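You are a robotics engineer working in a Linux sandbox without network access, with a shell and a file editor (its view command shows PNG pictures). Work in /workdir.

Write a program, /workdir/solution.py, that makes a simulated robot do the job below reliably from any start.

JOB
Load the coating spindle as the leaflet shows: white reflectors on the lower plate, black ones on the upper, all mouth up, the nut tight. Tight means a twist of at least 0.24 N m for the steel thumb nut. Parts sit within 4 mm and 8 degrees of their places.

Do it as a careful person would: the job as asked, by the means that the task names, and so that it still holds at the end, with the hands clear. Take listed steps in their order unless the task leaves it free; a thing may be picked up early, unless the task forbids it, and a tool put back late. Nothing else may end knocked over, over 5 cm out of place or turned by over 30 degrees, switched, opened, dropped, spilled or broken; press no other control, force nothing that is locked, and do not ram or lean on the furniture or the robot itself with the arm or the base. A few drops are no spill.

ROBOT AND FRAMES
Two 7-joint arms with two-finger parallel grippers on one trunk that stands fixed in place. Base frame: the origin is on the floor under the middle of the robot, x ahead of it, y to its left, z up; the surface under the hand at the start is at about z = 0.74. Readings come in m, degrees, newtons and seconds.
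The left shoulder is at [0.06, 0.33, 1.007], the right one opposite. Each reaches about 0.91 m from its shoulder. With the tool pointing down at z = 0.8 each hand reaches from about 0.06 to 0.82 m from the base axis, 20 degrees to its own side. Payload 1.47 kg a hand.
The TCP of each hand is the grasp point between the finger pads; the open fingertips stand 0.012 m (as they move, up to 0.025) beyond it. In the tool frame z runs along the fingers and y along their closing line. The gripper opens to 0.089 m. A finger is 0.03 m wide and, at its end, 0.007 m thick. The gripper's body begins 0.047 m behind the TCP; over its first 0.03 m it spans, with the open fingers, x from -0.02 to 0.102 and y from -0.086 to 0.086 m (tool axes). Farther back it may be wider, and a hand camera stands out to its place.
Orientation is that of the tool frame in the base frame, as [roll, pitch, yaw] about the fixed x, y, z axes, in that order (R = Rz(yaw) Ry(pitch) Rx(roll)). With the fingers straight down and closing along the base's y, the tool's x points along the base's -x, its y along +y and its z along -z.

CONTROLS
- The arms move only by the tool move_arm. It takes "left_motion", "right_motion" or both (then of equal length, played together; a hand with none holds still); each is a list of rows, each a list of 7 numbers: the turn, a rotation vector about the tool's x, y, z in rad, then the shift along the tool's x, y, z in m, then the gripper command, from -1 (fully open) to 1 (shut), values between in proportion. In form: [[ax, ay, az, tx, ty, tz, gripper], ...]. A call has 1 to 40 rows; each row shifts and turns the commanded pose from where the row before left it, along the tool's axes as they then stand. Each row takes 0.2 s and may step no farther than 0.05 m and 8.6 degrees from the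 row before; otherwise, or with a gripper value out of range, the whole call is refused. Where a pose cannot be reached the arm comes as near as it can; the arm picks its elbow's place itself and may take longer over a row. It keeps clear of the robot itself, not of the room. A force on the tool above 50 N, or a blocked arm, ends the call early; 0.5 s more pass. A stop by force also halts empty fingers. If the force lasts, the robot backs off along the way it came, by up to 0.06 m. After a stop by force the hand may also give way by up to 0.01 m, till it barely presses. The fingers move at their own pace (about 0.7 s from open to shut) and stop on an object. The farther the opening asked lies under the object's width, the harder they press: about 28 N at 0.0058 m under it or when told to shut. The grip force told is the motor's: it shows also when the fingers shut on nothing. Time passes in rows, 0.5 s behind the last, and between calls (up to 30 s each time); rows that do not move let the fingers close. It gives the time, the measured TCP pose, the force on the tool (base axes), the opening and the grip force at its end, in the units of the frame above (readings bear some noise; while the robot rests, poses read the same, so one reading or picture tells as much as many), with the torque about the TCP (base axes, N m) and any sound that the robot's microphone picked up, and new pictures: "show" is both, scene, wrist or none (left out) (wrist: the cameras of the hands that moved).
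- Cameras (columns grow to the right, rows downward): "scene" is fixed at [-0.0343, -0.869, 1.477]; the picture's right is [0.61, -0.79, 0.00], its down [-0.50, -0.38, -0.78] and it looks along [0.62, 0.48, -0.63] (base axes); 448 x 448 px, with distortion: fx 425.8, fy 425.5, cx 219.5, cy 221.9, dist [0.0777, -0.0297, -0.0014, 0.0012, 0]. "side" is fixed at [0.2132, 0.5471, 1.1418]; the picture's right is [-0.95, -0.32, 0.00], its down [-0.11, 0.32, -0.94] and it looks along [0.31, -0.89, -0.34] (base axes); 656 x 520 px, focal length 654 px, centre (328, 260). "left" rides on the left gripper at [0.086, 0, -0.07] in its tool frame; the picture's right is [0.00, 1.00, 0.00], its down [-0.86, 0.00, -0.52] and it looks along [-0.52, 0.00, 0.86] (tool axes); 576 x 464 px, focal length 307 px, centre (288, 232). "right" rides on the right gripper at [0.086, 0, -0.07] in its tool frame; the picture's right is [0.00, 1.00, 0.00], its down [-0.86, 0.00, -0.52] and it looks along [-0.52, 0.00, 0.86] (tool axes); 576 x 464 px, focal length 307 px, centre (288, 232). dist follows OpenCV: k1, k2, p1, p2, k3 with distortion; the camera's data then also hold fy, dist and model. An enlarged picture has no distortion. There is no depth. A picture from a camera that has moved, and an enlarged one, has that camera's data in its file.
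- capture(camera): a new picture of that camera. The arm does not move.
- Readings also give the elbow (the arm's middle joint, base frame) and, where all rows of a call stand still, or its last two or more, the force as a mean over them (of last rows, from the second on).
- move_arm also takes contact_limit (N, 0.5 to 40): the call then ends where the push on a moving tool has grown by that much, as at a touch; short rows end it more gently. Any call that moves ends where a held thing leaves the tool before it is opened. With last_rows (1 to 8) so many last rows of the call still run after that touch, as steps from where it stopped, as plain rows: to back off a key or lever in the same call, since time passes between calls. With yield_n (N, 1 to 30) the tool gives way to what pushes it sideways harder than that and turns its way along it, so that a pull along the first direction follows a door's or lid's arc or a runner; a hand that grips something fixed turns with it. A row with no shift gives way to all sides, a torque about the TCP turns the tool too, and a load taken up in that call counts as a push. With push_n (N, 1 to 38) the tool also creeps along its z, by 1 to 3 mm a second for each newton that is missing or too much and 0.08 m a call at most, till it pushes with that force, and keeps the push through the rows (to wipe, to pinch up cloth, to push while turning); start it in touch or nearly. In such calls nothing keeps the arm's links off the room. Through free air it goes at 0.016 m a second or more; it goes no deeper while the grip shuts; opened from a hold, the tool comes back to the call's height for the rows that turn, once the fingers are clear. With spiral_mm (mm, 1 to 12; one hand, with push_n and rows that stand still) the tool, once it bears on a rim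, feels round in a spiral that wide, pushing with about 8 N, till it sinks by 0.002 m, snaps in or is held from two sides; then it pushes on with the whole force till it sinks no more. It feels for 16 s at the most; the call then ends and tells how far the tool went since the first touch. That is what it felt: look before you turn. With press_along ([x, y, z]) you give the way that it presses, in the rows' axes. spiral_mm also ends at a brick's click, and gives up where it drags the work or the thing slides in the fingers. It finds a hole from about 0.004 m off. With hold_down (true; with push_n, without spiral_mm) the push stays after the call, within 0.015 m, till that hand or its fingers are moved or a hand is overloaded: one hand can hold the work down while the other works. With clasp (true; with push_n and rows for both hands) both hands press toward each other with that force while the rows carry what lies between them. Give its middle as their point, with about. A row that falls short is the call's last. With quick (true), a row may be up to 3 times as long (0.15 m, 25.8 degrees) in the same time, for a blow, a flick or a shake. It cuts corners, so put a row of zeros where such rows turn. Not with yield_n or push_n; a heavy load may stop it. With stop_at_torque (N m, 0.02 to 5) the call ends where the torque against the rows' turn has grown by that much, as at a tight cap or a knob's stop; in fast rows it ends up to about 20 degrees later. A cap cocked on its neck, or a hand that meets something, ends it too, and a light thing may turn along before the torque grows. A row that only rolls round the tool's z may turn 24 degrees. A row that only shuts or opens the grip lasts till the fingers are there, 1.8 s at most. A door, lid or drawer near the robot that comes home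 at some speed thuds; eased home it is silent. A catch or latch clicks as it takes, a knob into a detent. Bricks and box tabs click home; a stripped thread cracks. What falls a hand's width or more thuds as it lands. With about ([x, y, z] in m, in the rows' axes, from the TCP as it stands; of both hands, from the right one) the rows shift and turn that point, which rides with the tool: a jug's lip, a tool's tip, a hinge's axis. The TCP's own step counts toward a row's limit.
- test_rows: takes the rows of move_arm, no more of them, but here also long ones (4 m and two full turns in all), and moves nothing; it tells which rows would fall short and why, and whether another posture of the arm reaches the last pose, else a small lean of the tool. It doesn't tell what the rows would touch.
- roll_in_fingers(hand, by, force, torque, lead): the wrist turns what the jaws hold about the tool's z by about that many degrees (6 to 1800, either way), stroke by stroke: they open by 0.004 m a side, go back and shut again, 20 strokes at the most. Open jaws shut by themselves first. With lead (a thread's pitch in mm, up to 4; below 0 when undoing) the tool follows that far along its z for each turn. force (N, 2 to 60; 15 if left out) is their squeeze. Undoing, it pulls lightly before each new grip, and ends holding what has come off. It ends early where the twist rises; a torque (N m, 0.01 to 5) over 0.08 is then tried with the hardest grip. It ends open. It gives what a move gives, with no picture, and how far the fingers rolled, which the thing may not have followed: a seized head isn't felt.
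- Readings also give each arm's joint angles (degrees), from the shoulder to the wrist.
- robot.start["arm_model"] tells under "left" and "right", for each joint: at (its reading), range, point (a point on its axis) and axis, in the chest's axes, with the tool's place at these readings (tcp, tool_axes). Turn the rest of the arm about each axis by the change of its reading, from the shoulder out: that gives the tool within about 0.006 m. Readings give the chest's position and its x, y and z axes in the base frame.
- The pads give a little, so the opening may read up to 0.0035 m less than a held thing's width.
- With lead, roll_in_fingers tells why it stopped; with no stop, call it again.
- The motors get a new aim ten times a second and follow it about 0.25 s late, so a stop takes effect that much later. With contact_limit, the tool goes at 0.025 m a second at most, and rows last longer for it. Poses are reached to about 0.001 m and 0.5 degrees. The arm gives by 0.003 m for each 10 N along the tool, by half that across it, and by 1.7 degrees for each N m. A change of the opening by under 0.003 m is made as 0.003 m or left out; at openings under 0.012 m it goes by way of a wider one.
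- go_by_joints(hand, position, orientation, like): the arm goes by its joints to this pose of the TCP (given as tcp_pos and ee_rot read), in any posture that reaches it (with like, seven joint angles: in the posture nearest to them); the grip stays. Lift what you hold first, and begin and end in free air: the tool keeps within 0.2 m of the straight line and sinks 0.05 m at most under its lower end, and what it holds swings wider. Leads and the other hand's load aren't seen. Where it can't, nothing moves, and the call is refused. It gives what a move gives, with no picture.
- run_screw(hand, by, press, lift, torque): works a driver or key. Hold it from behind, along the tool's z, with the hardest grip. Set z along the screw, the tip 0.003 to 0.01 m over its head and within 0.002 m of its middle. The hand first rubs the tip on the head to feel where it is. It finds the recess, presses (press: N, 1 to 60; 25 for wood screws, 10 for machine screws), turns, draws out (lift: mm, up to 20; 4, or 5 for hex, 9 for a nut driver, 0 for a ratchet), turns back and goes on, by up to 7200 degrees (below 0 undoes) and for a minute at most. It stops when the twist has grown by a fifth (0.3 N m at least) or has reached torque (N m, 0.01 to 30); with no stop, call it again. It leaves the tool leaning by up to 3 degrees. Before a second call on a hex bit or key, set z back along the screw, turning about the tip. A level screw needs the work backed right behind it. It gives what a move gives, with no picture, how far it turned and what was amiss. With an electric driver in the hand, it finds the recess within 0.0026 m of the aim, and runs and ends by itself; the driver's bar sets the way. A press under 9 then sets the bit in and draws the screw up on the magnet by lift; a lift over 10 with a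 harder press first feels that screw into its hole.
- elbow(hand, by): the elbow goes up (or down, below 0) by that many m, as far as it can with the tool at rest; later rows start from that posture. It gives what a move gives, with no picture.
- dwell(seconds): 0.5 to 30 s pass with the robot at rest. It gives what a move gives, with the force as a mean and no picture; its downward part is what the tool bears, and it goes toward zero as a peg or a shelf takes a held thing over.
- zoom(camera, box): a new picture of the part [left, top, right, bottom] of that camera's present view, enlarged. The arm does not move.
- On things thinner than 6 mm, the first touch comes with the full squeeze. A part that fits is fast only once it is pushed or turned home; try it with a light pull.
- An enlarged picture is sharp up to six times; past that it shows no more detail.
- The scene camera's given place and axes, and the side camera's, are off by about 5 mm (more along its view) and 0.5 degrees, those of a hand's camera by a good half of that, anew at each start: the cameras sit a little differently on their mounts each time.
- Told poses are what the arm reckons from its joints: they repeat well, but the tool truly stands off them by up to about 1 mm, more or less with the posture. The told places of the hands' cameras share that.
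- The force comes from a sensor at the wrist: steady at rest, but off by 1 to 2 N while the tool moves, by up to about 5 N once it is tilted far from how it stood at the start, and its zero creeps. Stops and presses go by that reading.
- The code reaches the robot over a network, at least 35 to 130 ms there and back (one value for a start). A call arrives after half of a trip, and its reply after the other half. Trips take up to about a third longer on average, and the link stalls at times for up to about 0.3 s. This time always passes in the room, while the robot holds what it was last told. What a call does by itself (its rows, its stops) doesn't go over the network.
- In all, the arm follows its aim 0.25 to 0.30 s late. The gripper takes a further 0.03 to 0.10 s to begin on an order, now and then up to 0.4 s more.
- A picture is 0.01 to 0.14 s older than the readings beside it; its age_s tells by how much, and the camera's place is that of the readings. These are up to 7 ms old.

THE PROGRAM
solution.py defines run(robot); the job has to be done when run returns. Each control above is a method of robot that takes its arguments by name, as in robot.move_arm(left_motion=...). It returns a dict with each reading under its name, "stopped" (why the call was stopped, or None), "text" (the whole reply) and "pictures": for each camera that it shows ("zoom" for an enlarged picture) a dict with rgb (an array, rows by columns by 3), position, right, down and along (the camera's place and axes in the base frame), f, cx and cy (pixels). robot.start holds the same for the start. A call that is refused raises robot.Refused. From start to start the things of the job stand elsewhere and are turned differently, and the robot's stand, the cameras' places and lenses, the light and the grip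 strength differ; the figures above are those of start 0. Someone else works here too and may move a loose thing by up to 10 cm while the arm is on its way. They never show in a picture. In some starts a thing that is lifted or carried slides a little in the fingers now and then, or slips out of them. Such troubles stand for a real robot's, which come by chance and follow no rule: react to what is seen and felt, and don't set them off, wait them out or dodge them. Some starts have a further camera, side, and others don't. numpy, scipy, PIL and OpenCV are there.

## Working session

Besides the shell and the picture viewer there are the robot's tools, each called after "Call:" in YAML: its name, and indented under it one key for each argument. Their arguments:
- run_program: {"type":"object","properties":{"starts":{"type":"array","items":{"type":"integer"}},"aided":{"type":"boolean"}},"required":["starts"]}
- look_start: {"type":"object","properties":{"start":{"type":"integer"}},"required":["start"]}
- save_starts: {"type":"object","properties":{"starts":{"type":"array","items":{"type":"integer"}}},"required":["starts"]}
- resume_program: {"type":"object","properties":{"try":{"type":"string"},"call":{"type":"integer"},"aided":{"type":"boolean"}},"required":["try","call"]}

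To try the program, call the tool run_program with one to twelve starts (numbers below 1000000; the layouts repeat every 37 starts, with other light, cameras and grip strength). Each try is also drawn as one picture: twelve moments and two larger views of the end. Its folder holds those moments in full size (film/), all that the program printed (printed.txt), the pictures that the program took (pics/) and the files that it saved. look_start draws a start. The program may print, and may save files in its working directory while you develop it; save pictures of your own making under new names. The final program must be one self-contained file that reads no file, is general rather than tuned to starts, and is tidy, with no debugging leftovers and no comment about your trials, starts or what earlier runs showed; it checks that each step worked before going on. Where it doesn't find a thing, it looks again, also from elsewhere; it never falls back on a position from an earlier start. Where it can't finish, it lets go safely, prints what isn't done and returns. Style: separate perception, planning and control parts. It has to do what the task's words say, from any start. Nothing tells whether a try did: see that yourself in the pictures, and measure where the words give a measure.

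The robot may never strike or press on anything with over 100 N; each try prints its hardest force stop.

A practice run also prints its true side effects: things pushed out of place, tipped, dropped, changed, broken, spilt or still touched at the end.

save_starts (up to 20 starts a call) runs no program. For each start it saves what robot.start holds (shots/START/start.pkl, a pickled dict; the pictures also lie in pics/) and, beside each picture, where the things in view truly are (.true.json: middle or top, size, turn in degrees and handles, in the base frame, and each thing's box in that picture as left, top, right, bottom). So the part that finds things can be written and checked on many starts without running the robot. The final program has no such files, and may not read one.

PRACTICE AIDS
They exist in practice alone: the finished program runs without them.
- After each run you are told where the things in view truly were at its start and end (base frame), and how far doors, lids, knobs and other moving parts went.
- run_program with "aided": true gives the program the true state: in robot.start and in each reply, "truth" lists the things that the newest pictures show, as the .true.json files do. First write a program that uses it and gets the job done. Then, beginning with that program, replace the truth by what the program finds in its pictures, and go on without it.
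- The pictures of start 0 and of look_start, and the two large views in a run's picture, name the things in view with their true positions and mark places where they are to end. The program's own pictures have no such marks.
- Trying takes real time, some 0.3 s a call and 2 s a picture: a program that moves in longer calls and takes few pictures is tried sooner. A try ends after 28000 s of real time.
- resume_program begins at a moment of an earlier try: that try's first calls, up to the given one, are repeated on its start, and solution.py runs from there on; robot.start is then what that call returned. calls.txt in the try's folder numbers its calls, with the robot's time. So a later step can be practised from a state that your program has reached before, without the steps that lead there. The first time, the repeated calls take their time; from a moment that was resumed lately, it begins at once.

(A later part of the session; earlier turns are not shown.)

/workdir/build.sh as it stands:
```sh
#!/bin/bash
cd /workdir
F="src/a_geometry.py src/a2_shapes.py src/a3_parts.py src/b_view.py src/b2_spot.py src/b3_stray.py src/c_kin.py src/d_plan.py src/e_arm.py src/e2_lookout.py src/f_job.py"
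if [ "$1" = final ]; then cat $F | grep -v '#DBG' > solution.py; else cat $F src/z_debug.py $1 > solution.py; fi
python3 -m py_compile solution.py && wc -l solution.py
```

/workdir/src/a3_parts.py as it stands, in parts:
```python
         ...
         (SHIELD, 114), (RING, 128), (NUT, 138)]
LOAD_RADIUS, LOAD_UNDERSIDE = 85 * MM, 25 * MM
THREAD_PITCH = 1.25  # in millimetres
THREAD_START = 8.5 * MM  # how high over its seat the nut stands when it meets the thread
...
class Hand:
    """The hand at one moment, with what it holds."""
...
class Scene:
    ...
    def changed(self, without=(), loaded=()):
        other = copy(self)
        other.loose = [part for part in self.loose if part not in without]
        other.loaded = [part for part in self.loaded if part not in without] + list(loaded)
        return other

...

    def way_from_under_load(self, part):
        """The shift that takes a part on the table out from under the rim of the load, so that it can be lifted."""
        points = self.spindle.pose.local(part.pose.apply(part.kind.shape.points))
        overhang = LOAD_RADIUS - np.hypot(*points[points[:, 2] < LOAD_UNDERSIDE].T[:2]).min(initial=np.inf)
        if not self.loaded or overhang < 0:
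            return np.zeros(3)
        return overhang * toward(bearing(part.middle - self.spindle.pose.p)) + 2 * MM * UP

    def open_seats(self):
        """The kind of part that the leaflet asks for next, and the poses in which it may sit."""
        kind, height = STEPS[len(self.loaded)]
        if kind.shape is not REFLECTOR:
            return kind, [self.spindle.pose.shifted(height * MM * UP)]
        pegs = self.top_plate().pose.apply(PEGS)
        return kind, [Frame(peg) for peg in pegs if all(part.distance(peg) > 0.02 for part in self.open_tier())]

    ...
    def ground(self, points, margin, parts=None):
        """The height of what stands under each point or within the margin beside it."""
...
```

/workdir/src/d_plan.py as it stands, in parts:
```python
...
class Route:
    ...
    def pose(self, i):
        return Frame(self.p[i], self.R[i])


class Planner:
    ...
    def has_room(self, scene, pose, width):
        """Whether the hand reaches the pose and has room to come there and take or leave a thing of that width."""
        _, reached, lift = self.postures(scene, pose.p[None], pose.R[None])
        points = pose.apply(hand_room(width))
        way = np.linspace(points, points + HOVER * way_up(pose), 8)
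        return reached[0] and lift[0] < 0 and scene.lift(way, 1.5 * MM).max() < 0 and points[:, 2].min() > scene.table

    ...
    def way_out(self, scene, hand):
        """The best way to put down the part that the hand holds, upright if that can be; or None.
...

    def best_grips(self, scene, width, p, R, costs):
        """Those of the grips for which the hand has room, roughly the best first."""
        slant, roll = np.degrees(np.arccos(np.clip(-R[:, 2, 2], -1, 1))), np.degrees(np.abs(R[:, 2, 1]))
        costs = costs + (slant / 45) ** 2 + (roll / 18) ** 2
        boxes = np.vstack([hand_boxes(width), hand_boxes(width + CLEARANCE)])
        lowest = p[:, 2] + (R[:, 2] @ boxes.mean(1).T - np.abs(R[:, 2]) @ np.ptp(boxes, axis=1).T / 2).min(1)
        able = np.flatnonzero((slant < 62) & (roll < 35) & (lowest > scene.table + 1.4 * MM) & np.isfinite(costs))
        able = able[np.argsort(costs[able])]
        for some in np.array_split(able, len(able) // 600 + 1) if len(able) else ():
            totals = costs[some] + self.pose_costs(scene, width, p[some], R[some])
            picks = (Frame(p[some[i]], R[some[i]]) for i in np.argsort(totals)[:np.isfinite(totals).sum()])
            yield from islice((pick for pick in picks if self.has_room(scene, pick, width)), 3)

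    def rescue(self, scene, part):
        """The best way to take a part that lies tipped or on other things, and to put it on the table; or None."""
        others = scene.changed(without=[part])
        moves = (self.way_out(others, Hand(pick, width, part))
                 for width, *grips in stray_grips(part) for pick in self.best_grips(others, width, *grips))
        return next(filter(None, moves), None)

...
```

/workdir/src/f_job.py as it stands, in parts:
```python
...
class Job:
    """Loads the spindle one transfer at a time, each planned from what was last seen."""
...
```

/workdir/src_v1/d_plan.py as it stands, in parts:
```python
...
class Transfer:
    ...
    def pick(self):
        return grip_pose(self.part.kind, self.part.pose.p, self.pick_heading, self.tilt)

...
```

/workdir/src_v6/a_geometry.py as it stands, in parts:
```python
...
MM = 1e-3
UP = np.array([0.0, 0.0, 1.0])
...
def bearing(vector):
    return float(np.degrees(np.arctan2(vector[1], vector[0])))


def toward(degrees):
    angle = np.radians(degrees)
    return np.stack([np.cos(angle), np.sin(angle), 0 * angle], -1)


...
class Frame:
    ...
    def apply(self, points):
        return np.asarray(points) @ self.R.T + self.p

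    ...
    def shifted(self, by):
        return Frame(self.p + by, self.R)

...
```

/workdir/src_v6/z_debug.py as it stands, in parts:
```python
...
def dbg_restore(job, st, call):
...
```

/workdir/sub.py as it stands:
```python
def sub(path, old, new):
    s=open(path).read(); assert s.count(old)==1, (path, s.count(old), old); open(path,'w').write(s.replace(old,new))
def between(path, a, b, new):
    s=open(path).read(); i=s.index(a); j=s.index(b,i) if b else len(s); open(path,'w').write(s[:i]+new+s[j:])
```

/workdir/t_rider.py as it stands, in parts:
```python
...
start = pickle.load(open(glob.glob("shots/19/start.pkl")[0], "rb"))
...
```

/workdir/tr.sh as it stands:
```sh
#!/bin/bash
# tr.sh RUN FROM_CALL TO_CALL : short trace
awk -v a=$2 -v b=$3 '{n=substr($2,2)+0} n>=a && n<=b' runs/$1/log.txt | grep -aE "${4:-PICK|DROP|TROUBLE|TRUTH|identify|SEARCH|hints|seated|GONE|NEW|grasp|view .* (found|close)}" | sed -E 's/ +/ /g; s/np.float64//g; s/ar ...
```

Call:
run_program:
  starts: [40,42,43,44,45,49]
  aided: true

```text
start 40: the program ran to its end; ended at 1419 s after 851 calls; force stops 0; side effects: none; picture: runs/037_start40/film.png
truly, at the start (base frame, m): tier plate middle [0.682, -0.134, 0.753], turned 167.0 degrees; brass spacer middle [0.435, -0.5, 0.751], turned -137.0 degrees; white raw reflector middle [0.498, -0.148, 0.756], turned 131.0 degrees; white raw reflector middle [0.523, -0.337, 0.756], turned -85.0 degrees; white raw reflector middle [0.377, -0.141, 0.756], turned -50.0 degrees; white raw reflector middle [0.393, -0.327, 0.756], turned 36.0 degrees; tier plate middle [0.731, -0.539, 0.753], turned -95.0 degrees; brass spacer middle [0.764, -0.331, 0.751], turned 87.0 degrees; black raw reflector middle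 [0.43, -0.594, 0.756], turned -102.0 degrees; black raw reflector middle [0.534, -0.505, 0.756], turned -173.0 degrees; black raw reflector middle [0.46, -0.42, 0.756], turned -69.0 degrees; black raw reflector middle [0.55, -0.627, 0.756], turned 158.0 degrees; shield disc middle [0.552, 0.113, 0.747], turned 83.0 degrees; lot ring middle [0.643, 0.0, 0.745], turned 135.0 degrees; steel thumb nut middle [0.723, 0.104, 0.747], turned -162.0 degrees; coating spindle middle [0.66, -0.34, 0.815], turned -90.0 degrees
truly, at the end (base frame, m): tier plate middle [0.66, -0.34, 0.818], turned 179.0 degrees; brass spacer middle [0.661, -0.34, 0.794], turned 164.0 degrees; white raw reflector middle [0.699, -0.379, 0.785], turned 90.0 degrees; white raw reflector middle [0.7, -0.301, 0.785], turned -134.0 degrees; white raw reflector middle [0.621, -0.379, 0.785], turned -65.0 degrees; white raw reflector middle [0.621, -0.3, 0.785], turned 21.0 degrees; tier plate middle [0.66, -0.34, 0.769], turned -90.0 degrees; brass spacer middle [0.66, -0.34, 0.843], turned 86.0 degrees; black raw reflector middle [0.621, -0.379, 0.834], turned 55.0 degrees; black raw reflector middle [0.7, -0.301, 0.834], turned -160.0 degrees; black raw reflector middle [0.699, -0.379, 0.834], turned -38.0 degrees; black raw reflector middle [0.621, -0.3, 0.834], turned -97.0 degrees; shield disc middle [0.66, -0.34, 0.861], turned 43.0 degrees; lot ring middle [0.66, -0.339, 0.873], turned -77.0 degrees; steel thumb nut middle [0.66, -0.34, 0.885], turned 117.0 degrees; coating spindle middle [0.66, -0.34, 0.815], turned -90.0 degrees
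Setback: test drop.
Setback: test drop.
Setback: test drop.
Setback: the fingers missed the black reflector.
Setback: test drop.
Setback: test drop.
Setback: test drop.
Setback: test drop.
The nut withstands a twist of 0.37 N m.
The spindle is loaded and the nut is tight.

start 42: the program ran to its end; ended at 1500 s after 817 calls; force stops 0; side effects: none; picture: runs/037_start42/film.png
truly, at the start (base frame, m): tier plate middle [0.687, -0.171, 0.753], turned -96.0 degrees; brass spacer middle [0.505, -0.633, 0.751], turned -51.0 degrees; white raw reflector middle [0.475, -0.267, 0.756], turned 179.0 degrees; white raw reflector middle [0.521, -0.041, 0.756], turned 117.0 degrees; white raw reflector middle [0.544, -0.132, 0.756], turned 117.0 degrees; white raw reflector middle [0.698, 0.037, 0.756], turned -151.0 degrees; tier plate middle [0.643, -0.558, 0.753], turned -90.0 degrees; brass spacer middle [0.398, -0.312, 0.751], turned 107.0 degrees; black raw reflector middle [0.419, -0.463, 0.756], turned -92.0 degrees; black raw reflector middle [0.497, -0.467, 0.756], turned 103.0 degrees; black raw reflector middle [0.73, -0.337, 0.756], turned 31.0 degrees; black raw reflector middle [0.477, -0.352, 0.756], turned 179.0 degrees; shield disc middle [0.497, 0.074, 0.747], turned -167.0 degrees; lot ring middle [0.645, -0.04, 0.745], turned -27.0 degrees; steel thumb nut middle [0.471, -0.15, 0.747], turned -50.0 degrees; coating spindle middle [0.61, -0.34, 0.815], turned -90.0 degrees
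truly, at the end (base frame, m): tier plate middle [0.609, -0.34, 0.769], turned 179.0 degrees; brass spacer middle [0.61, -0.34, 0.843], turned -164.0 degrees; white raw reflector middle [0.649, -0.301, 0.785], turned -163.0 degrees; white raw reflector middle [0.571, -0.3, 0.785], turned 122.0 degrees; white raw reflector middle [0.649, -0.379, 0.785], turned 83.0 degrees; white raw reflector middle [0.57, -0.379, 0.785], turned -171.0 degrees; tier plate middle [0.61, -0.34, 0.818], turned -90.0 degrees; brass spacer middle [0.61, -0.34, 0.794], turned 1.0 degrees; black raw reflector middle [0.57, -0.301, 0.834], turned -74.0 degrees; black raw reflector middle [0.65, -0.38, 0.834], turned 114.0 degrees; black raw reflector middle [0.65, -0.301, 0.834], turned -161.0 degrees; black raw reflector middle [0.571, -0.38, 0.834], turned -7.0 degrees; shield disc middle [0.609, -0.341, 0.861], turned 67.0 degrees; lot ring middle [0.61, -0.34, 0.873], turned -69.0 degrees; steel thumb nut middle [0.61, -0.34, 0.885], turned -99.0 degrees; coating spindle middle [0.61, -0.34, 0.815], turned -90.0 degrees
Setback: the fingers missed the white reflector.
Setback: test drop.
Setback: test drop.
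Setback: test drop.
Setback: test drop.
A black reflector isn't seen on its peg any more.
A black reflector isn't seen on its peg any more.
Setback: the shield disc has left the fingers.
Setback: test drop.
Setback: the lot ring has left the fingers.
Setback: test drop.
The nut withstands a twist of 0.44 N m.
The spindle is loaded and the nut is tight.

start 43: the program ran to its end; ended at 1571 s after 903 calls; force stops 0; side effects: none; picture: runs/037_start43/film.png
truly, at the start (base frame, m): tier plate middle [0.701, -0.226, 0.753], turned -85.0 degrees; brass spacer middle [0.502, -0.306, 0.751], turned 14.0 degrees; white raw reflector middle [0.755, -0.506, 0.756], turned -177.0 degrees; white raw reflector middle [0.497, -0.24, 0.756], turned -127.0 degrees; white raw reflector middle [0.67, -0.084, 0.756], turned 38.0 degrees; white raw reflector middle [0.851, -0.008, 0.756], turned -101.0 degrees; tier plate middle [0.637, -0.607, 0.753], turned -90.0 degrees; brass spacer middle [0.582, -0.173, 0.751], turned 96.0 degrees; black raw reflector middle [0.487, -0.42, 0.756], turned -23.0 degrees; black raw reflector middle [0.655, -0.778, 0.756], turned -109.0 degrees; black raw reflector middle [0.469, -0.507, 0.756], turned -132.0 degrees; black raw reflector middle [0.489, -0.626, 0.756], turned -57.0 degrees; shield disc middle [0.58, 0.078, 0.747], turned 67.0 degrees; lot ring middle [0.4, -0.302, 0.745], turned -107.0 degrees; steel thumb nut middle [0.581, -0.231, 0.747], turned 85.0 degrees; coating spindle middle [0.66, -0.39, 0.815], turned -90.0 degrees
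truly, at the end (base frame, m): tier plate middle [0.66, -0.39, 0.769], turned -180.0 degrees; brass spacer middle [0.66, -0.39, 0.843], turned -57.0 degrees; white raw reflector middle [0.62, -0.35, 0.785], turned 26.0 degrees; white raw reflector middle [0.699, -0.35, 0.785], turned -16.0 degrees; white raw reflector middle [0.699, -0.429, 0.785], turned -57.0 degrees; white raw reflector middle [0.621, -0.429, 0.785], turned -66.0 degrees; tier plate middle [0.66, -0.39, 0.818], turned -90.0 degrees; brass spacer middle [0.66, -0.39, 0.794], turned 3.0 degrees; black raw reflector middle [0.7, -0.351, 0.834], turned -24.0 degrees; black raw reflector middle [0.62, -0.429, 0.834], turned -80.0 degrees; black raw reflector middle [0.7, -0.43, 0.834], turned -117.0 degrees; black raw reflector middle [0.62, -0.35, 0.834], turned -15.0 degrees; shield disc middle [0.66, -0.39, 0.861], turned 21.0 degrees; lot ring middle [0.659, -0.39, 0.873], turned -108.0 degrees; steel thumb nut middle [0.66, -0.39, 0.885], turned 48.0 degrees; coating spindle middle [0.66, -0.39, 0.815], turned -90.0 degrees
Setback: test drop.
Setback: test drop.
Setback: test drop.
Setback: the white reflector has left the fingers.
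Setback: the white reflector has left the fingers.
Setback: test drop.
Setback: the white reflector has left the fingers.
Setback: test drop.
Setback: test drop.
Setback: the shield disc has left the fingers.
Setback: test drop.
Setback: test drop.
The nut withstands a twist of 0.37 N m.
The spindle is loaded and the nut is tight.

start 44: the program ran to its end; ended at 1019 s after 575 calls; force stops 0; side effects: none; picture: runs/037_start44/film.png
truly, at the start (base frame, m): tier plate middle [0.745, -0.26, 0.753], turned -97.0 degrees; brass spacer middle [0.536, -0.515, 0.751], turned -163.0 degrees; white raw reflector middle [0.542, -0.199, 0.756], turned -6.0 degrees; white raw reflector middle [0.555, -0.375, 0.756], turned -178.0 degrees; white raw reflector middle [0.477, -0.362, 0.756], turned 165.0 degrees; white raw reflector middle [0.605, 0.02, 0.756], turned 101.0 degrees; tier plate middle [0.71, -0.624, 0.753], turned -99.0 degrees; brass spacer middle [0.565, -0.693, 0.751], turned -95.0 degrees; black raw reflector middle [0.6, -0.808, 0.756], turned 115.0 degrees; black raw reflector middle [0.381, -0.606, 0.756], turned -86.0 degrees; black raw reflector middle [0.464, -0.476, 0.756], turned 43.0 degrees; black raw reflector middle [0.506, -0.588, 0.756], turned 113.0 degrees; shield disc middle [0.554, -0.088, 0.747], turned 178.0 degrees; lot ring middle [0.756, -0.093, 0.745], turned 74.0 degrees; steel thumb nut middle [0.872, -0.097, 0.747], turned -126.0 degrees; coating spindle middle [0.66, -0.44, 0.815], turned -90.0 degrees
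truly, at the end (base frame, m): tier plate middle [0.66, -0.44, 0.818], turned -92.0 degrees; brass spacer middle [0.66, -0.439, 0.794], turned -152.0 degrees; white raw reflector middle [0.701, -0.48, 0.785], turned -31.0 degrees; white raw reflector middle [0.7, -0.4, 0.785], turned -156.0 degrees; white raw reflector middle [0.621, -0.401, 0.785], turned -70.0 degrees; white raw reflector middle [0.621, -0.48, 0.785], turned -120.0 degrees; tier plate middle [0.66, -0.44, 0.769], turned -90.0 degrees; brass spacer middle [0.66, -0.44, 0.843], turned -70.0 degrees; black raw reflector middle [0.62, -0.478, 0.834], turned -19.0 degrees; black raw reflector middle [0.623, -0.399, 0.834], turned -50.0 degrees; black raw reflector middle [0.701, -0.401, 0.834], turned 69.0 degrees; black raw reflector middle [0.699, -0.481, 0.834], turned 113.0 degrees; shield disc middle [0.661, -0.44, 0.861], turned 144.0 degrees; lot ring middle [0.661, -0.44, 0.873], turned 40.0 degrees; steel thumb nut middle [0.66, -0.44, 0.885], turned 26.0 degrees; coating spindle middle [0.66, -0.44, 0.815], turned -90.0 degrees
Setback: test drop.
Setback: test drop.
Setback: test drop.
Setback: the thumb nut has left the fingers.
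Setback: the thumb nut has left the fingers.
The nut withstands a twist of 0.38 N m.
The spindle is loaded and the nut is tight.

start 45: the program ran to its end; ended at 802 s after 456 calls; force stops 0; side effects: none; picture: runs/037_start45/film.png
truly, at the start (base frame, m): tier plate middle [0.663, -0.221, 0.753], turned -104.0 degrees; brass spacer middle [0.428, -0.505, 0.751], turned 55.0 degrees; white raw reflector middle [0.404, -0.306, 0.756], turned 51.0 degrees; white raw reflector middle [0.354, -0.081, 0.756], turned -83.0 degrees; white raw reflector middle [0.44, -0.002, 0.756], turned -53.0 degrees; white raw reflector middle [0.545, -0.069, 0.756], turned -10.0 degrees; tier plate middle [0.692, -0.582, 0.753], turned -86.0 degrees; brass spacer middle [0.482, -0.362, 0.751], turned -32.0 degrees; black raw reflector middle [0.493, -0.481, 0.756], turned -96.0 degrees; black raw reflector middle [0.433, -0.64, 0.756], turned 73.0 degrees; black raw reflector middle [0.558, -0.594, 0.756], turned 103.0 degrees; black raw reflector middle [0.736, -0.419, 0.756], turned 62.0 degrees; shield disc middle [0.77, 0.017, 0.747], turned -150.0 degrees; lot ring middle [0.621, -0.077, 0.745], turned -162.0 degrees; steel thumb nut middle [0.493, -0.149, 0.747], turned 173.0 degrees; coating spindle middle [0.61, -0.39, 0.815], turned -90.0 degrees
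truly, at the end (base frame, m): tier plate middle [0.61, -0.39, 0.769], turned -90.0 degrees; brass spacer middle [0.61, -0.39, 0.843], turned 69.0 degrees; white raw reflector middle [0.65, -0.351, 0.785], turned 61.0 degrees; white raw reflector middle [0.571, -0.35, 0.785], turned -137.0 degrees; white raw reflector middle [0.57, -0.429, 0.785], turned -124.0 degrees; white raw reflector middle [0.649, -0.429, 0.785], turned -55.0 degrees; tier plate middle [0.611, -0.39, 0.818], turned -89.0 degrees; brass spacer middle [0.611, -0.39, 0.794], turned -103.0 degrees; black raw reflector middle [0.651, -0.428, 0.834], turned -92.0 degrees; black raw reflector middle [0.571, -0.429, 0.834], turned 108.0 degrees; black raw reflector middle [0.571, -0.35, 0.834], turned 133.0 degrees; black raw reflector middle [0.65, -0.349, 0.834], turned 87.0 degrees; shield disc middle [0.611, -0.39, 0.861], turned 165.0 degrees; lot ring middle [0.61, -0.39, 0.873], turned 167.0 degrees; steel thumb nut middle [0.61, -0.39, 0.885], turned 120.0 degrees; coating spindle middle [0.61, -0.39, 0.815], turned -90.0 degrees
Setback: test drop.
Setback: test drop.
Setback: test drop.
The nut withstands a twist of 0.46 N m.
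The spindle is loaded and the nut is tight.

start 49: the program ran to its end; ended at 1405 s after 731 calls; force stops 0; side effects: none; picture: runs/037_start49/film.png
truly, at the start (base frame, m): tier plate middle [0.797, -0.035, 0.753], turned 73.0 degrees; brass spacer middle [0.677, -0.134, 0.751], turned 177.0 degrees; white raw reflector middle [0.474, -0.269, 0.756], turned -81.0 degrees; white raw reflector middle [0.547, -0.131, 0.756], turned 82.0 degrees; white raw reflector middle [0.442, -0.131, 0.756], turned 47.0 degrees; white raw reflector middle [0.562, -0.209, 0.756], turned 175.0 degrees; tier plate middle [0.671, -0.581, 0.753], turned 173.0 degrees; brass spacer middle [0.531, -0.543, 0.751], turned 53.0 degrees; black raw reflector middle [0.409, -0.351, 0.756], turned -47.0 degrees; black raw reflector middle [0.437, -0.484, 0.756], turned -19.0 degrees; black raw reflector middle [0.727, -0.395, 0.756], turned -118.0 degrees; black raw reflector middle [0.459, -0.723, 0.756], turned -56.0 degrees; shield disc middle [0.401, 0.009, 0.747], turned -8.0 degrees; lot ring middle [0.674, -0.208, 0.745], turned 18.0 degrees; steel thumb nut middle [0.567, -0.291, 0.747], turned 22.0 degrees; coating spindle middle [0.61, -0.39, 0.815], turned -90.0 degrees
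truly, at the end (base frame, m): tier plate middle [0.61, -0.39, 0.818], turned 2.0 degrees; brass spacer middle [0.611, -0.39, 0.843], turned 164.0 degrees; white raw reflector middle [0.572, -0.43, 0.785], turned 87.0 degrees; white raw reflector middle [0.65, -0.428, 0.785], turned 47.0 degrees; white raw reflector middle [0.571, -0.351, 0.785], turned 8.0 degrees; white raw reflector middle [0.65, -0.349, 0.785], turned -179.0 degrees; tier plate middle [0.61, -0.39, 0.769], turned -179.0 degrees; brass spacer middle [0.61, -0.39, 0.794], turned -41.0 degrees; black raw reflector middle [0.572, -0.43, 0.834], turned -96.0 degrees; black raw reflector middle [0.651, -0.428, 0.834], turned -8.0 degrees; black raw reflector middle [0.649, -0.349, 0.834], turned -111.0 degrees; black raw reflector middle [0.57, -0.351, 0.834], turned -11.0 degrees; shield disc middle [0.611, -0.39, 0.861], turned -49.0 degrees; lot ring middle [0.61, -0.39, 0.873], turned 69.0 degrees; steel thumb nut middle [0.61, -0.39, 0.885], turned -27.0 degrees; coating spindle middle [0.61, -0.39, 0.815], turned -90.0 degrees
Setback: test drop.
Setback: test drop.
Setback: the fingers missed the white reflector.
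Setback: test drop.
Setback: test drop.
Setback: the shield disc has left the fingers.
Setback: test drop.
Setback: test drop.
The nut withstands a twist of 0.38 N m.
The spindle is loaded and the nut is tight.
```

```bash
cd /workdir && grep -a "FROM UNDER" runs/037_*/log.txt | cut -c1-120; grep -aE "grasp (white|black) reflector w 2" runs/037_*/log.txt | cut -c1-120; for s in 42 43 44 49; do echo == $s; grep -aE "PICK|grasp|left the fingers" runs/037_start$s/log.txt | grep -a -B2 "left the fingers" | sed -E 's/ +/ /g' | cut -c1-150; done
```

```text
runs/037_start42/log.txt: 969.2 #584    FROM UNDER [2.57 7.35 2.  ]
runs/037_start43/log.txt: 377.7 #235    FROM UNDER [ 2.45 -4.31  2.  ]
runs/037_start43/log.txt: 510.9 #316    FROM UNDER [-1.18 -7.03  2.  ]
runs/037_start43/log.txt: 910.4 #581    FROM UNDER [-1.69 -0.36  2.  ]
runs/037_start49/log.txt:1184.2 #670    FROM UNDER [-4.97  9.84  2.  ]
== 42
 845.5 #520 PICK shield disc [ 635.16 -246.4 758.7 ] lean 24.55 [ 68.77 -24.29 -3.66] [15. -0. 0.] loads False 0.02
 857.2 #526 grasp shield disc w 25.90 27.80 [-0.6, 0.1, -0.6]
 859.8 #528 TROUBLE the shield disc has left the fingers
--
1173.4 #709 PICK lot ring [ 626.82 -166.74 740. ] lean 0.00 [15. -0. 0.] [ 0. -0. 0.] loads True 5.52
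1184.3 #715 grasp lot ring w 33.90 24.40 [-0.6, -0.4, -0.5]
1186.5 #717 TROUBLE the lot ring has left the fingers
== 43
 437.2 #277 PICK white reflector [ 529.58 -736.7 740. ] lean 0.00 [-40. -0. 0.] [-15. -0. 0.] loads True 1.62
 447.7 #282 grasp white reflector w 51.60 17.00 [0.2, 0.5, 0.3]
 451.4 #285 TROUBLE the white reflector has left the fingers
 499.6 #311 PICK white reflector [ 634.05 -474.39 750.24] lean 60.68 [-29.35 -24.06 14.72] [-75. 35. -0.] loads False 1.51
 510.9 #316 grasp white reflector w 52.00 17.00 [0.2, 1.1, 0.4]
 515.7 #320 TROUBLE the white reflector has left the fingers
--
 676.5 #425 PICK white reflector [ 835.04 -350.82 750.34] lean 60.85 [-91.07 -31.5 23.63] [-15. 25. 0.] loads False 0.91
 687.2 #431 grasp white reflector w 51.60 16.20 [0.7, 0.7, 0.3]
 689.5 #433 TROUBLE the white reflector has left the fingers
--
1156.8 #753 PICK shield disc [580.13 78.79 740. ] lean 0.00 [40. -0. 0.] [-5. -0. 0.] loads True 5.52
1169.6 #759 grasp shield disc w 26.00 16.40 [-0.4, 0.2, 1.1]
1171.9 #761 TROUBLE the shield disc has left the fingers
== 44
 748.7 #490 PICK thumb nut [870.35 -95.12 740. ] lean 0.00 [-5. 44. 0.] [15. 44. 0.] loads False 3.60
 758.3 #496 grasp thumb nut w 32.00 27.80 [0.0, -0.4, -0.5]
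 762.9 #499 TROUBLE the thumb nut has left the fingers
 776.3 #509 PICK thumb nut [ 726.01 -110.3 754.34] lean 178.73 [22.67 61.15 -1.07] [ 75. -25. -0.] loads False 12.34
 786.7 #515 grasp thumb nut w 31.30 21.60 [-0.1, -0.2, -0.8]
 788.8 #517 TROUBLE the thumb nut has left the fingers
== 49
 851.9 #495 PICK shield disc [400.24 7.67 740. ] lean 0.00 [45. -0. 0.] [-5. -0. 0.] loads True 5.51
 863.5 #501 grasp shield disc w 25.70 21.80 [0.2, 0.2, 0.9]
 865.7 #503 TROUBLE the shield disc has left the fingers
```

```bash
cd /workdir && cut -d' ' -f1 runs/034_start209/state.txt | tr '\n' ' '; ST=$(grep "^124 " runs/034_start209/state.txt | head -1 | cut -d' ' -f2-) && cat > x_res.py <<E


_grips = stray_grips
_skipped = []
def stray_grips(part):
    sets = _grips(part)
    if part.pose.lean > 170 and not _skipped:
        _skipped.append(next(sets))
    yield from sets

def run(robot):
    for side in ("left", "right"): robot.start["pictures"][side] = robot.capture(camera=side)["pictures"][side]
    job = Job(robot)
    dbg_restore(job, $ST, 124)
    step = job.step
    def limited():
        if len(job.scene.loaded) >= 4: job.patience = 0; return
        step()
    job.step = limited
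    job.run()
E
./build.sh x_res.py
```

```text
26 47 58 66 72 93 116 124 131 149 162 170 179 185 203 214 222 228 239 247 258 267 281 290 302 308 314 324 332 338 350 358 364 384 403 422 439 447 466 484 505 524 542 559 567 584 604 615 630 643 2253 solution.py
```

Call:
resume_program:
  try: "034_start209"
  call: 124
  aided: true

```text
start 209: the program ran to its end; ended at 448 s after 173 calls; force stops 0; side effects: none; picture: runs/038_start209/film.png
truly, at the start (base frame, m): tier plate middle [0.695, -0.21, 0.753], turned -97.0 degrees; brass spacer middle [0.435, -0.306, 0.751], turned 147.0 degrees; white raw reflector middle [0.365, -0.172, 0.756], turned -161.0 degrees; white raw reflector middle [0.384, -0.043, 0.756], turned -120.0 degrees; white raw reflector middle [0.467, -0.389, 0.756], turned -67.0 degrees; white raw reflector middle [0.523, -0.197, 0.756], turned -172.0 degrees; tier plate middle [0.688, -0.561, 0.753], turned -87.0 degrees; brass spacer middle [0.55, -0.649, 0.751], turned 158.0 degrees; black raw reflector middle [0.483, -0.527, 0.756], turned 88.0 degrees; black raw reflector middle [0.371, -0.457, 0.756], turned 29.0 degrees; black raw reflector middle [0.563, -0.518, 0.756], turned 15.0 degrees; black raw reflector middle [0.45, -0.611, 0.756], turned 37.0 degrees; shield disc middle [0.635, -0.014, 0.747], turned -20.0 degrees; lot ring middle [0.489, -0.079, 0.745], turned 10.0 degrees; steel thumb nut middle [0.77, 0.011, 0.747], turned -179.0 degrees; coating spindle middle [0.61, -0.39, 0.815], turned -90.0 degrees
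truly, at the end (base frame, m): tier plate middle [0.695, -0.21, 0.753], turned -97.0 degrees; brass spacer middle [0.609, -0.39, 0.794], turned 157.0 degrees; white raw reflector middle [0.365, -0.172, 0.756], turned -161.0 degrees; white raw reflector middle [0.384, -0.043, 0.756], turned -120.0 degrees; white raw reflector middle [0.649, -0.351, 0.785], turned 20.0 degrees; white raw reflector middle [0.648, -0.43, 0.785], turned -156.0 degrees; tier plate middle [0.609, -0.39, 0.769], turned -1.0 degrees; brass spacer middle [0.502, -0.67, 0.751], turned 158.0 degrees; black raw reflector middle [0.483, -0.527, 0.756], turned 88.0 degrees; black raw reflector middle [0.371, -0.457, 0.756], turned 29.0 degrees; black raw reflector middle [0.563, -0.518, 0.756], turned 15.0 degrees; black raw reflector middle [0.45, -0.611, 0.756], turned 37.0 degrees; shield disc middle [0.635, -0.014, 0.747], turned -20.0 degrees; lot ring middle [0.489, -0.079, 0.745], turned 10.0 degrees; steel thumb nut middle [0.77, 0.011, 0.747], turned -179.0 degrees; coating spindle middle [0.609, -0.39, 0.815], turned -89.0 degrees
Not done: load a white reflector, load a white reflector, load a tier plate, load a brass spacer, load a black reflector, load a black reflector, load a black reflector, load a black reflector, load a shield disc, load a lot ring, load a thumb nut, tighten the nut
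```

```bash
cd /workdir; ./tr.sh 038_start209 124 400 "PICK|TROUBLE|identify|SEARCH|grasp|FROM UNDER|TRUTH white" | cut -c1-150 | head -50
```

```text
 189.8 #125 TRUTH white r. [ 365. -172. 756.] yaw -161.00 tilt 0 
 189.8 #125 TRUTH white r. [384. -43. 756.] yaw -120.00 tilt 0 
 189.8 #125 TRUTH white r. [ 650. -351. 785.] yaw -41.00 tilt 0 
 189.8 #125 TRUTH white r. [ 646. -309. 756.] yaw -57.00 tilt 180 
 198.2 #131 SEARCH ['white r.']
 235.6 #149 identify [ 657.61 -303.1 740. ] ('white r.', ([ 645.82, -308.31, 757.19]), 178, -5, (0.52))
 235.6 #149 PICK white r. [ 650.2 -349.44 769. ] lean 0.00 [15. -0. 0.] [ 5. -0. 0.] loads False 1.66
 250.4 #156 grasp white r. w 51.60 24.70 [0.2, 0.1, 0.3]
 251.7 #157 TRUTH white r. [ 650. -351. 845.] yaw -40.00 tilt 0 
 252.8 #158 TRUTH white r. [ 614. -332. 916.] yaw -42.00 tilt 0 
 255.1 #159 TRUTH white r. [ 468. -280. 810.] yaw -50.00 tilt 0 
 256.8 #160 TRUTH white r. [ 468. -279. 794.] yaw -50.00 tilt 0 
 259.0 #161 TRUTH white r. [ 468. -280. 756.] yaw -50.00 tilt 0 
 270.6 #170 PICK white r. [ 645.37 -308.28 773.68] lean 178.44 [65.88 0.52 -1.47] [-30. -0. 0.] loads False 24.01
 280.4 #176 grasp white r. w 51.90 25.10 [-0.2, 0.3, 0.1]
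 281.7 #177 TRUTH white r. [ 642. -316. 810.] yaw -48.00 tilt 131 
 282.9 #178 TRUTH white r. [ 644. -411. 922.] yaw -77.00 tilt 131 
 284.6 #179 TRUTH white r. [ 595. -627. 805.] yaw -145.00 tilt 131 
 285.4 #180 TRUTH white r. [ 596. -627. 790.] yaw -145.00 tilt 131 
 287.4 #181 TRUTH white r. [ 597. -628. 771.] yaw -148.00 tilt 141 
 288.8 #182 TRUTH white r. [ 600. -630. 768.] yaw -154.00 tilt 162 
 290.0 #183 TRUTH white r. [ 603. -632. 758.] yaw -156.00 tilt 177 
 309.9 #199 identify [ 601.86 -630.23 756.54] ('white r.', ([ 602.12, -630.52, 756.92]), 179, -22, (0.66))
 309.9 #199 PICK white r. [ 601.87 -630.42 773.42] lean 179.04 [-24.9 55.95 0.09] [-95. -35. -0.] loads False 13.91
 319.1 #204 grasp white r. w 50.80 20.40 [-0.2, 0.1, -0.1]
 320.4 #205 TRUTH white r. [ 602. -630. 810.] yaw -157.00 tilt 180 
 322.8 #206 TRUTH white r. [ 601. -632. 814.] yaw -168.00 tilt 164 
 325.6 #207 TRUTH white r. [ 599. -633. 820.] yaw -176.00 tilt 148 
 327.3 #208 TRUTH white r. [ 598. -631. 823.] yaw 175.00 tilt 121 
 328.7 #209 TRUTH white r. [ 602. -629. 819.] yaw 176.00 tilt 93 
 330.5 #211 TRUTH white r. [ 603. -629. 804.] yaw 176.00 tilt 89 
 332.8 #212 TRUTH white r. [ 603. -630. 765.] yaw 176.00 tilt 89 
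 333.8 #213 TRUTH white r. [ 598. -638. 758.] yaw -159.00 tilt 60 
 356.8 #228 identify [ 602.07 -629.94 766.13] ('white r.', ([ 597.2 , -637.58, 758.58]), 61, 100, (0.57))
 356.8 #228 PICK white r. [ 599.7 -651.85 750.69] lean 61.42 [-75.27 26.23 -5.16] [-95. -35. -0.] loads False 1.02
 365.5 #233 grasp white r. w 49.90 17.80 [0.1, 0.5, 0.1]
 366.8 #234 TRUTH white r. [ 597. -638. 823.] yaw -160.00 tilt 60 
 371.5 #238 TRUTH white r. [ 602. -630. 792.] yaw -171.00 tilt 1 
 396.0 #257 identify [ 602.2 -630.48 756.5 ] ('white r.', ([ 603.22, -630.26, 756.61]), 1, -128, (0.73))
 396.0 #257 PICK white r. [ 467.18 -279.6 740. ] lean 0.00 [ 5. -0. 0.] [75. -0. 0.] loads True 2.19
 409.6 #263 grasp white r. w 51.60 25.10 [0.1, 0.3, 0.2]
 413.2 #265 TRUTH white r. [ 648. -359. 927.] yaw 20.00 tilt 0 
 415.0 #266 TRUTH white r. [ 648. -359. 824.] yaw 20.00 tilt 0 
 416.4 #269 TRUTH white r. [ 649. -351. 825.] yaw 20.00 tilt 0 
 417.4 #270 TRUTH white r. [ 649. -351. 798.] yaw 20.00 tilt 0 
 420.9 #274 PICK white r. [ 603.29 -630.35 740. ] lean 0.00 [-30. -0. 0.] [-15. -0. 0.] loads True 1.56
 433.1 #282 grasp white r. w 50.80 22.20 [-0.3, 0.6, 0.3]
 436.3 #284 TRUTH white r. [ 640. -428. 928.] yaw -156.00 tilt 0 
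 437.9 #285 TRUTH white r. [ 640. -428. 824.] yaw -156.00 tilt 0 
 439.8 #288 TRUTH white r. [ 648. -430. 825.] yaw -156.00 tilt 0 
```

```bash
cd /workdir && python3 - <<'E'
from sub import *
between("src/a3_parts.py", "    def way_from_under_load(self, part):", "    def open_seats(self):", '''    def way_from_under_load(self, part):
        """The shift that takes a part on the table out from under the rim of the load, so that it can be lifted."""
        points = part.pose.apply(part.kind.shape.points)
        shifts = np.arange(0, 0.03, 2 * MM)[:, None] * (toward(bearing(part.middle - self.spindle.pose.p)) + UP / 8)
        covers = self.ground(points + shifts[:, None], 2 * MM, self.loaded)
        return shifts[covers[:, points[:, 2] < self.table + LOAD_UNDERSIDE].any(1).argmin()]

''')
sub("src/a3_parts.py", "LOAD_RADIUS, LOAD_UNDERSIDE = 85 * MM, 25 * MM\n", "LOAD_UNDERSIDE = 25 * MM\n")
sub("src/d_plan.py", '''    def best_grips(self, scene, width, p, R, costs):
        """Those of the grips for which the hand has room, roughly the best first."""''', '''    def best_grips(self, scene, aside, width, p, R, costs):
        """Those of the grips for which the hand has room, also once it has moved aside; roughly the best first."""''')
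sub("src/d_plan.py", '''            yield from islice((pick for pick in picks if self.has_room(scene, pick, width)), 3)
''', '''            yield from islice((pick for pick in picks if self.has_room(scene, pick, width)
                               and self.has_room(scene, pick.shifted(aside), width)), 3)
''')
sub("src/d_plan.py", '''        others = scene.changed(without=[part])
        moves = (self.way_out(others, Hand(pick, width, part))
                 for width, *grips in stray_grips(part) for pick in self.best_grips(others, width, *grips))
''', '''        others, aside = scene.changed(without=[part]), scene.way_from_under_load(part)
        moves = (self.way_out(others, Hand(pick, width, part))
                 for width, *grips in stray_grips(part) for pick in self.best_grips(others, aside, width, *grips))
''')
E
sed -i 's/if part.pose.lean > 170 and not _skipped:/if part.pose.lean > 170 and len(_skipped) < 1 and part.distance(np.array([.61, -.39, 0])) > 0.15:/' x_res.py; ./build.sh x_res.py; tail -22 x_res.py | cut -c1-120
```

```text
2253 solution.py


_grips = stray_grips
_skipped = []
def stray_grips(part):
    sets = _grips(part)
    if part.pose.lean > 170 and len(_skipped) < 1 and part.distance(np.array([.61, -.39, 0])) > 0.15:
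        _skipped.append(next(sets))
    yield from sets

def run(robot):
    for side in ("left", "right"): robot.start["pictures"][side] = robot.capture(camera=side)["pictures"][side]
    job = Job(robot)
    dbg_restore(job, {'spindle': ('spindle', [0.61011, -0.38935, 0.74], [0.0, 0.0, 0.00227]), 'loaded': [('tier plate', 
    step = job.step
    def limited():
        if len(job.scene.loaded) >= 4: job.patience = 0; return
        step()
    job.step = limited
    job.run()
```

Call:
resume_program:
  try: "034_start209"
  call: 124
  aided: true

```text
start 209: the program ran to its end; ended at 477 s after 193 calls; force stops 0; side effects: none; picture: runs/039_start209/film.png
truly, at the start (base frame, m): tier plate middle [0.695, -0.21, 0.753], turned -97.0 degrees; brass spacer middle [0.435, -0.306, 0.751], turned 147.0 degrees; white raw reflector middle [0.365, -0.172, 0.756], turned -161.0 degrees; white raw reflector middle [0.384, -0.043, 0.756], turned -120.0 degrees; white raw reflector middle [0.467, -0.389, 0.756], turned -67.0 degrees; white raw reflector middle [0.523, -0.197, 0.756], turned -172.0 degrees; tier plate middle [0.688, -0.561, 0.753], turned -87.0 degrees; brass spacer middle [0.55, -0.649, 0.751], turned 158.0 degrees; black raw reflector middle [0.483, -0.527, 0.756], turned 88.0 degrees; black raw reflector middle [0.371, -0.457, 0.756], turned 29.0 degrees; black raw reflector middle [0.563, -0.518, 0.756], turned 15.0 degrees; black raw reflector middle [0.45, -0.611, 0.756], turned 37.0 degrees; shield disc middle [0.635, -0.014, 0.747], turned -20.0 degrees; lot ring middle [0.489, -0.079, 0.745], turned 10.0 degrees; steel thumb nut middle [0.77, 0.011, 0.747], turned -179.0 degrees; coating spindle middle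 [0.61, -0.39, 0.815], turned -90.0 degrees
truly, at the end (base frame, m): tier plate middle [0.696, -0.209, 0.753], turned -97.0 degrees; brass spacer middle [0.61, -0.39, 0.794], turned 157.0 degrees; white raw reflector middle [0.365, -0.172, 0.756], turned -161.0 degrees; white raw reflector middle [0.384, -0.043, 0.756], turned -120.0 degrees; white raw reflector middle [0.649, -0.351, 0.785], turned -40.0 degrees; white raw reflector middle [0.649, -0.43, 0.785], turned -173.0 degrees; tier plate middle [0.61, -0.39, 0.769], turned 0.0 degrees; brass spacer middle [0.502, -0.67, 0.751], turned 158.0 degrees; black raw reflector middle [0.483, -0.527, 0.756], turned 88.0 degrees; black raw reflector middle [0.371, -0.457, 0.756], turned 29.0 degrees; black raw reflector middle [0.563, -0.518, 0.756], turned 15.0 degrees; black raw reflector middle [0.45, -0.611, 0.756], turned 37.0 degrees; shield disc middle [0.635, -0.014, 0.747], turned -20.0 degrees; lot ring middle [0.489, -0.079, 0.745], turned 10.0 degrees; steel thumb nut middle [0.77, 0.011, 0.747], turned -179.0 degrees; coating spindle middle [0.61, -0.39, 0.815], turned -90.0 degrees
Not done: load a white reflector, load a white reflector, load a tier plate, load a brass spacer, load a black reflector, load a black reflector, load a black reflector, load a black reflector, load a shield disc, load a lot ring, load a thumb nut, tighten the nut
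```

```bash
cd /workdir && ./tr.sh 039_start209 124 400 "PICK|TROUBLE|identify|SEARCH|grasp|FROM UNDER|TRUTH white|TRUTH tier" | cut -c1-150 | head -44
```

```text
 189.8 #125 TRUTH tier plate [ 695. -210. 753.] yaw -97.00 tilt 0 
 189.8 #125 TRUTH white r. [ 365. -172. 756.] yaw -161.00 tilt 0 
 189.8 #125 TRUTH white r. [384. -43. 756.] yaw -120.00 tilt 0 
 189.8 #125 TRUTH white r. [ 650. -351. 785.] yaw -41.00 tilt 0 
 189.8 #125 TRUTH white r. [ 646. -309. 756.] yaw -57.00 tilt 180 
 189.8 #125 TRUTH tier plate [ 610. -390. 769.] yaw 0.00 tilt 0 
 198.8 #131 SEARCH ['white r.']
 236.4 #149 identify [ 660.11 -304.35 740. ] ('white r.', ([ 645.75, -308.2 , 757.06]), 179, -17, (0.52))
 236.4 #149 PICK white r. [ 650.2 -349.44 769. ] lean 0.00 [15. -0. 0.] [ 5. -0. 0.] loads False 1.66
 252.1 #156 grasp white r. w 51.60 25.40 [0.0, 0.1, 0.1]
 253.3 #157 TRUTH white r. [ 649. -351. 847.] yaw -41.00 tilt 0 
 254.4 #158 TRUTH white r. [ 615. -332. 915.] yaw -43.00 tilt 0 
 256.0 #159 TRUTH white r. [ 467. -279. 810.] yaw -51.00 tilt 0 
 256.8 #160 TRUTH white r. [ 468. -280. 793.] yaw -51.00 tilt 0 
 259.0 #161 TRUTH white r. [ 468. -280. 756.] yaw -51.00 tilt 0 
 270.7 #170 PICK white r. [ 645.4 -308.09 773.55] lean 178.73 [64.02 0.19 -1.25] [-30. -0. 0.] loads False 24.01
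 282.4 #176 grasp white r. w 51.90 24.90 [0.0, 0.2, 0.3]
 282.4 #176 FROM UNDER [ 5.63 12.82 1.75]
 283.5 #177 TRUTH white r. [ 651. -297. 757.] yaw -57.00 tilt 180 
 284.7 #178 TRUTH white r. [ 651. -296. 814.] yaw -57.00 tilt 180 
 286.2 #179 TRUTH white r. [ 644. -492. 887.] yaw -111.00 tilt 179 
 287.5 #180 TRUTH white r. [ 602. -630. 809.] yaw -151.00 tilt 179 
 288.5 #181 TRUTH white r. [ 601. -630. 793.] yaw -151.00 tilt 179 
 291.0 #182 TRUTH white r. [ 602. -630. 757.] yaw -151.00 tilt 179 
 313.0 #199 identify [ 601.96 -630.22 756.03] ('white r.', ([ 602.13, -629.67, 757.03]), 179, -64, (0.65))
 313.0 #199 PICK white r. [ 601.98 -629.36 773.52] lean 178.80 [-30. -0. 0.] [-30. -0. 0.] loads False 24.06
 322.0 #204 grasp white r. w 24.10 25.10 [-0.1, 0.5, 0.2]
 345.6 #223 identify [ 602.08 -630.11 756.68] ('white r.', ([ 602.51, -629.91, 757.03]), 179, -58, (0.66))
 345.6 #223 PICK white r. [ 602.32 -629.62 773.53] lean 178.80 [-84.76 -28.93 0.63] [70. 55. 0.] loads False 17.03
 354.7 #228 grasp white r. w 51.60 25.00 [-0.1, 0.2, 0.5]
 359.6 #230 TRUTH white r. [ 611. -633. 824.] yaw -52.00 tilt 120 
 361.4 #231 TRUTH white r. [ 603. -630. 821.] yaw -18.00 tilt 96 
 362.4 #232 TRUTH white r. [ 602. -630. 806.] yaw -18.00 tilt 96 
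 364.6 #233 TRUTH white r. [ 603. -630. 768.] yaw -18.00 tilt 96 
 365.6 #234 TRUTH white r. [ 596. -634. 758.] yaw -35.00 tilt 60 
 392.3 #250 identify [ 602.83 -630.24 767.84] ('white r.', ([ 594.91, -632.73, 758.25]), 60, 79, (0.61))
 392.3 #250 PICK white r. [ 592.26 -646.84 750.11] lean 60.47 [ 71.91 -35.09 -7.17] [-60. 25. 0.] loads False 0.88
 401.9 #256 grasp white r. w 51.30 24.90 [-0.1, 0.5, 0.0]
 403.1 #257 TRUTH white r. [ 595. -634. 823.] yaw -37.00 tilt 61 
 404.8 #258 TRUTH white r. [ 586. -624. 821.] yaw -112.00 tilt 33 
 411.4 #262 TRUTH white r. [ 605. -631. 756.] yaw 172.00 tilt 0 
 430.6 #277 identify [ 603.25 -630.87 756.5 ] ('white r.', ([ 604.73, -630.94, 756.78]), 1, -118, (0.68))
 430.6 #277 PICK white r. [ 466.9 -279.93 740. ] lean 0.00 [ 5. -0. 0.] [15. -0. 0.] loads True 1.66
 443.0 #283 grasp white r. w 51.60 25.20 [-0.3, 0.4, 0.0]
```

```bash
cd /workdir && rm -rf src_v7 && cp -r src src_v7 && ./build.sh final && python3 unused.py; awk 'length>120' solution.py; grep -nE "dbg|DBG|pickle|open\(" solution.py; md5sum solution.py
```

```text
2140 solution.py
dfdf5f21b7aad27ef9b3a510d3933303  solution.py
```

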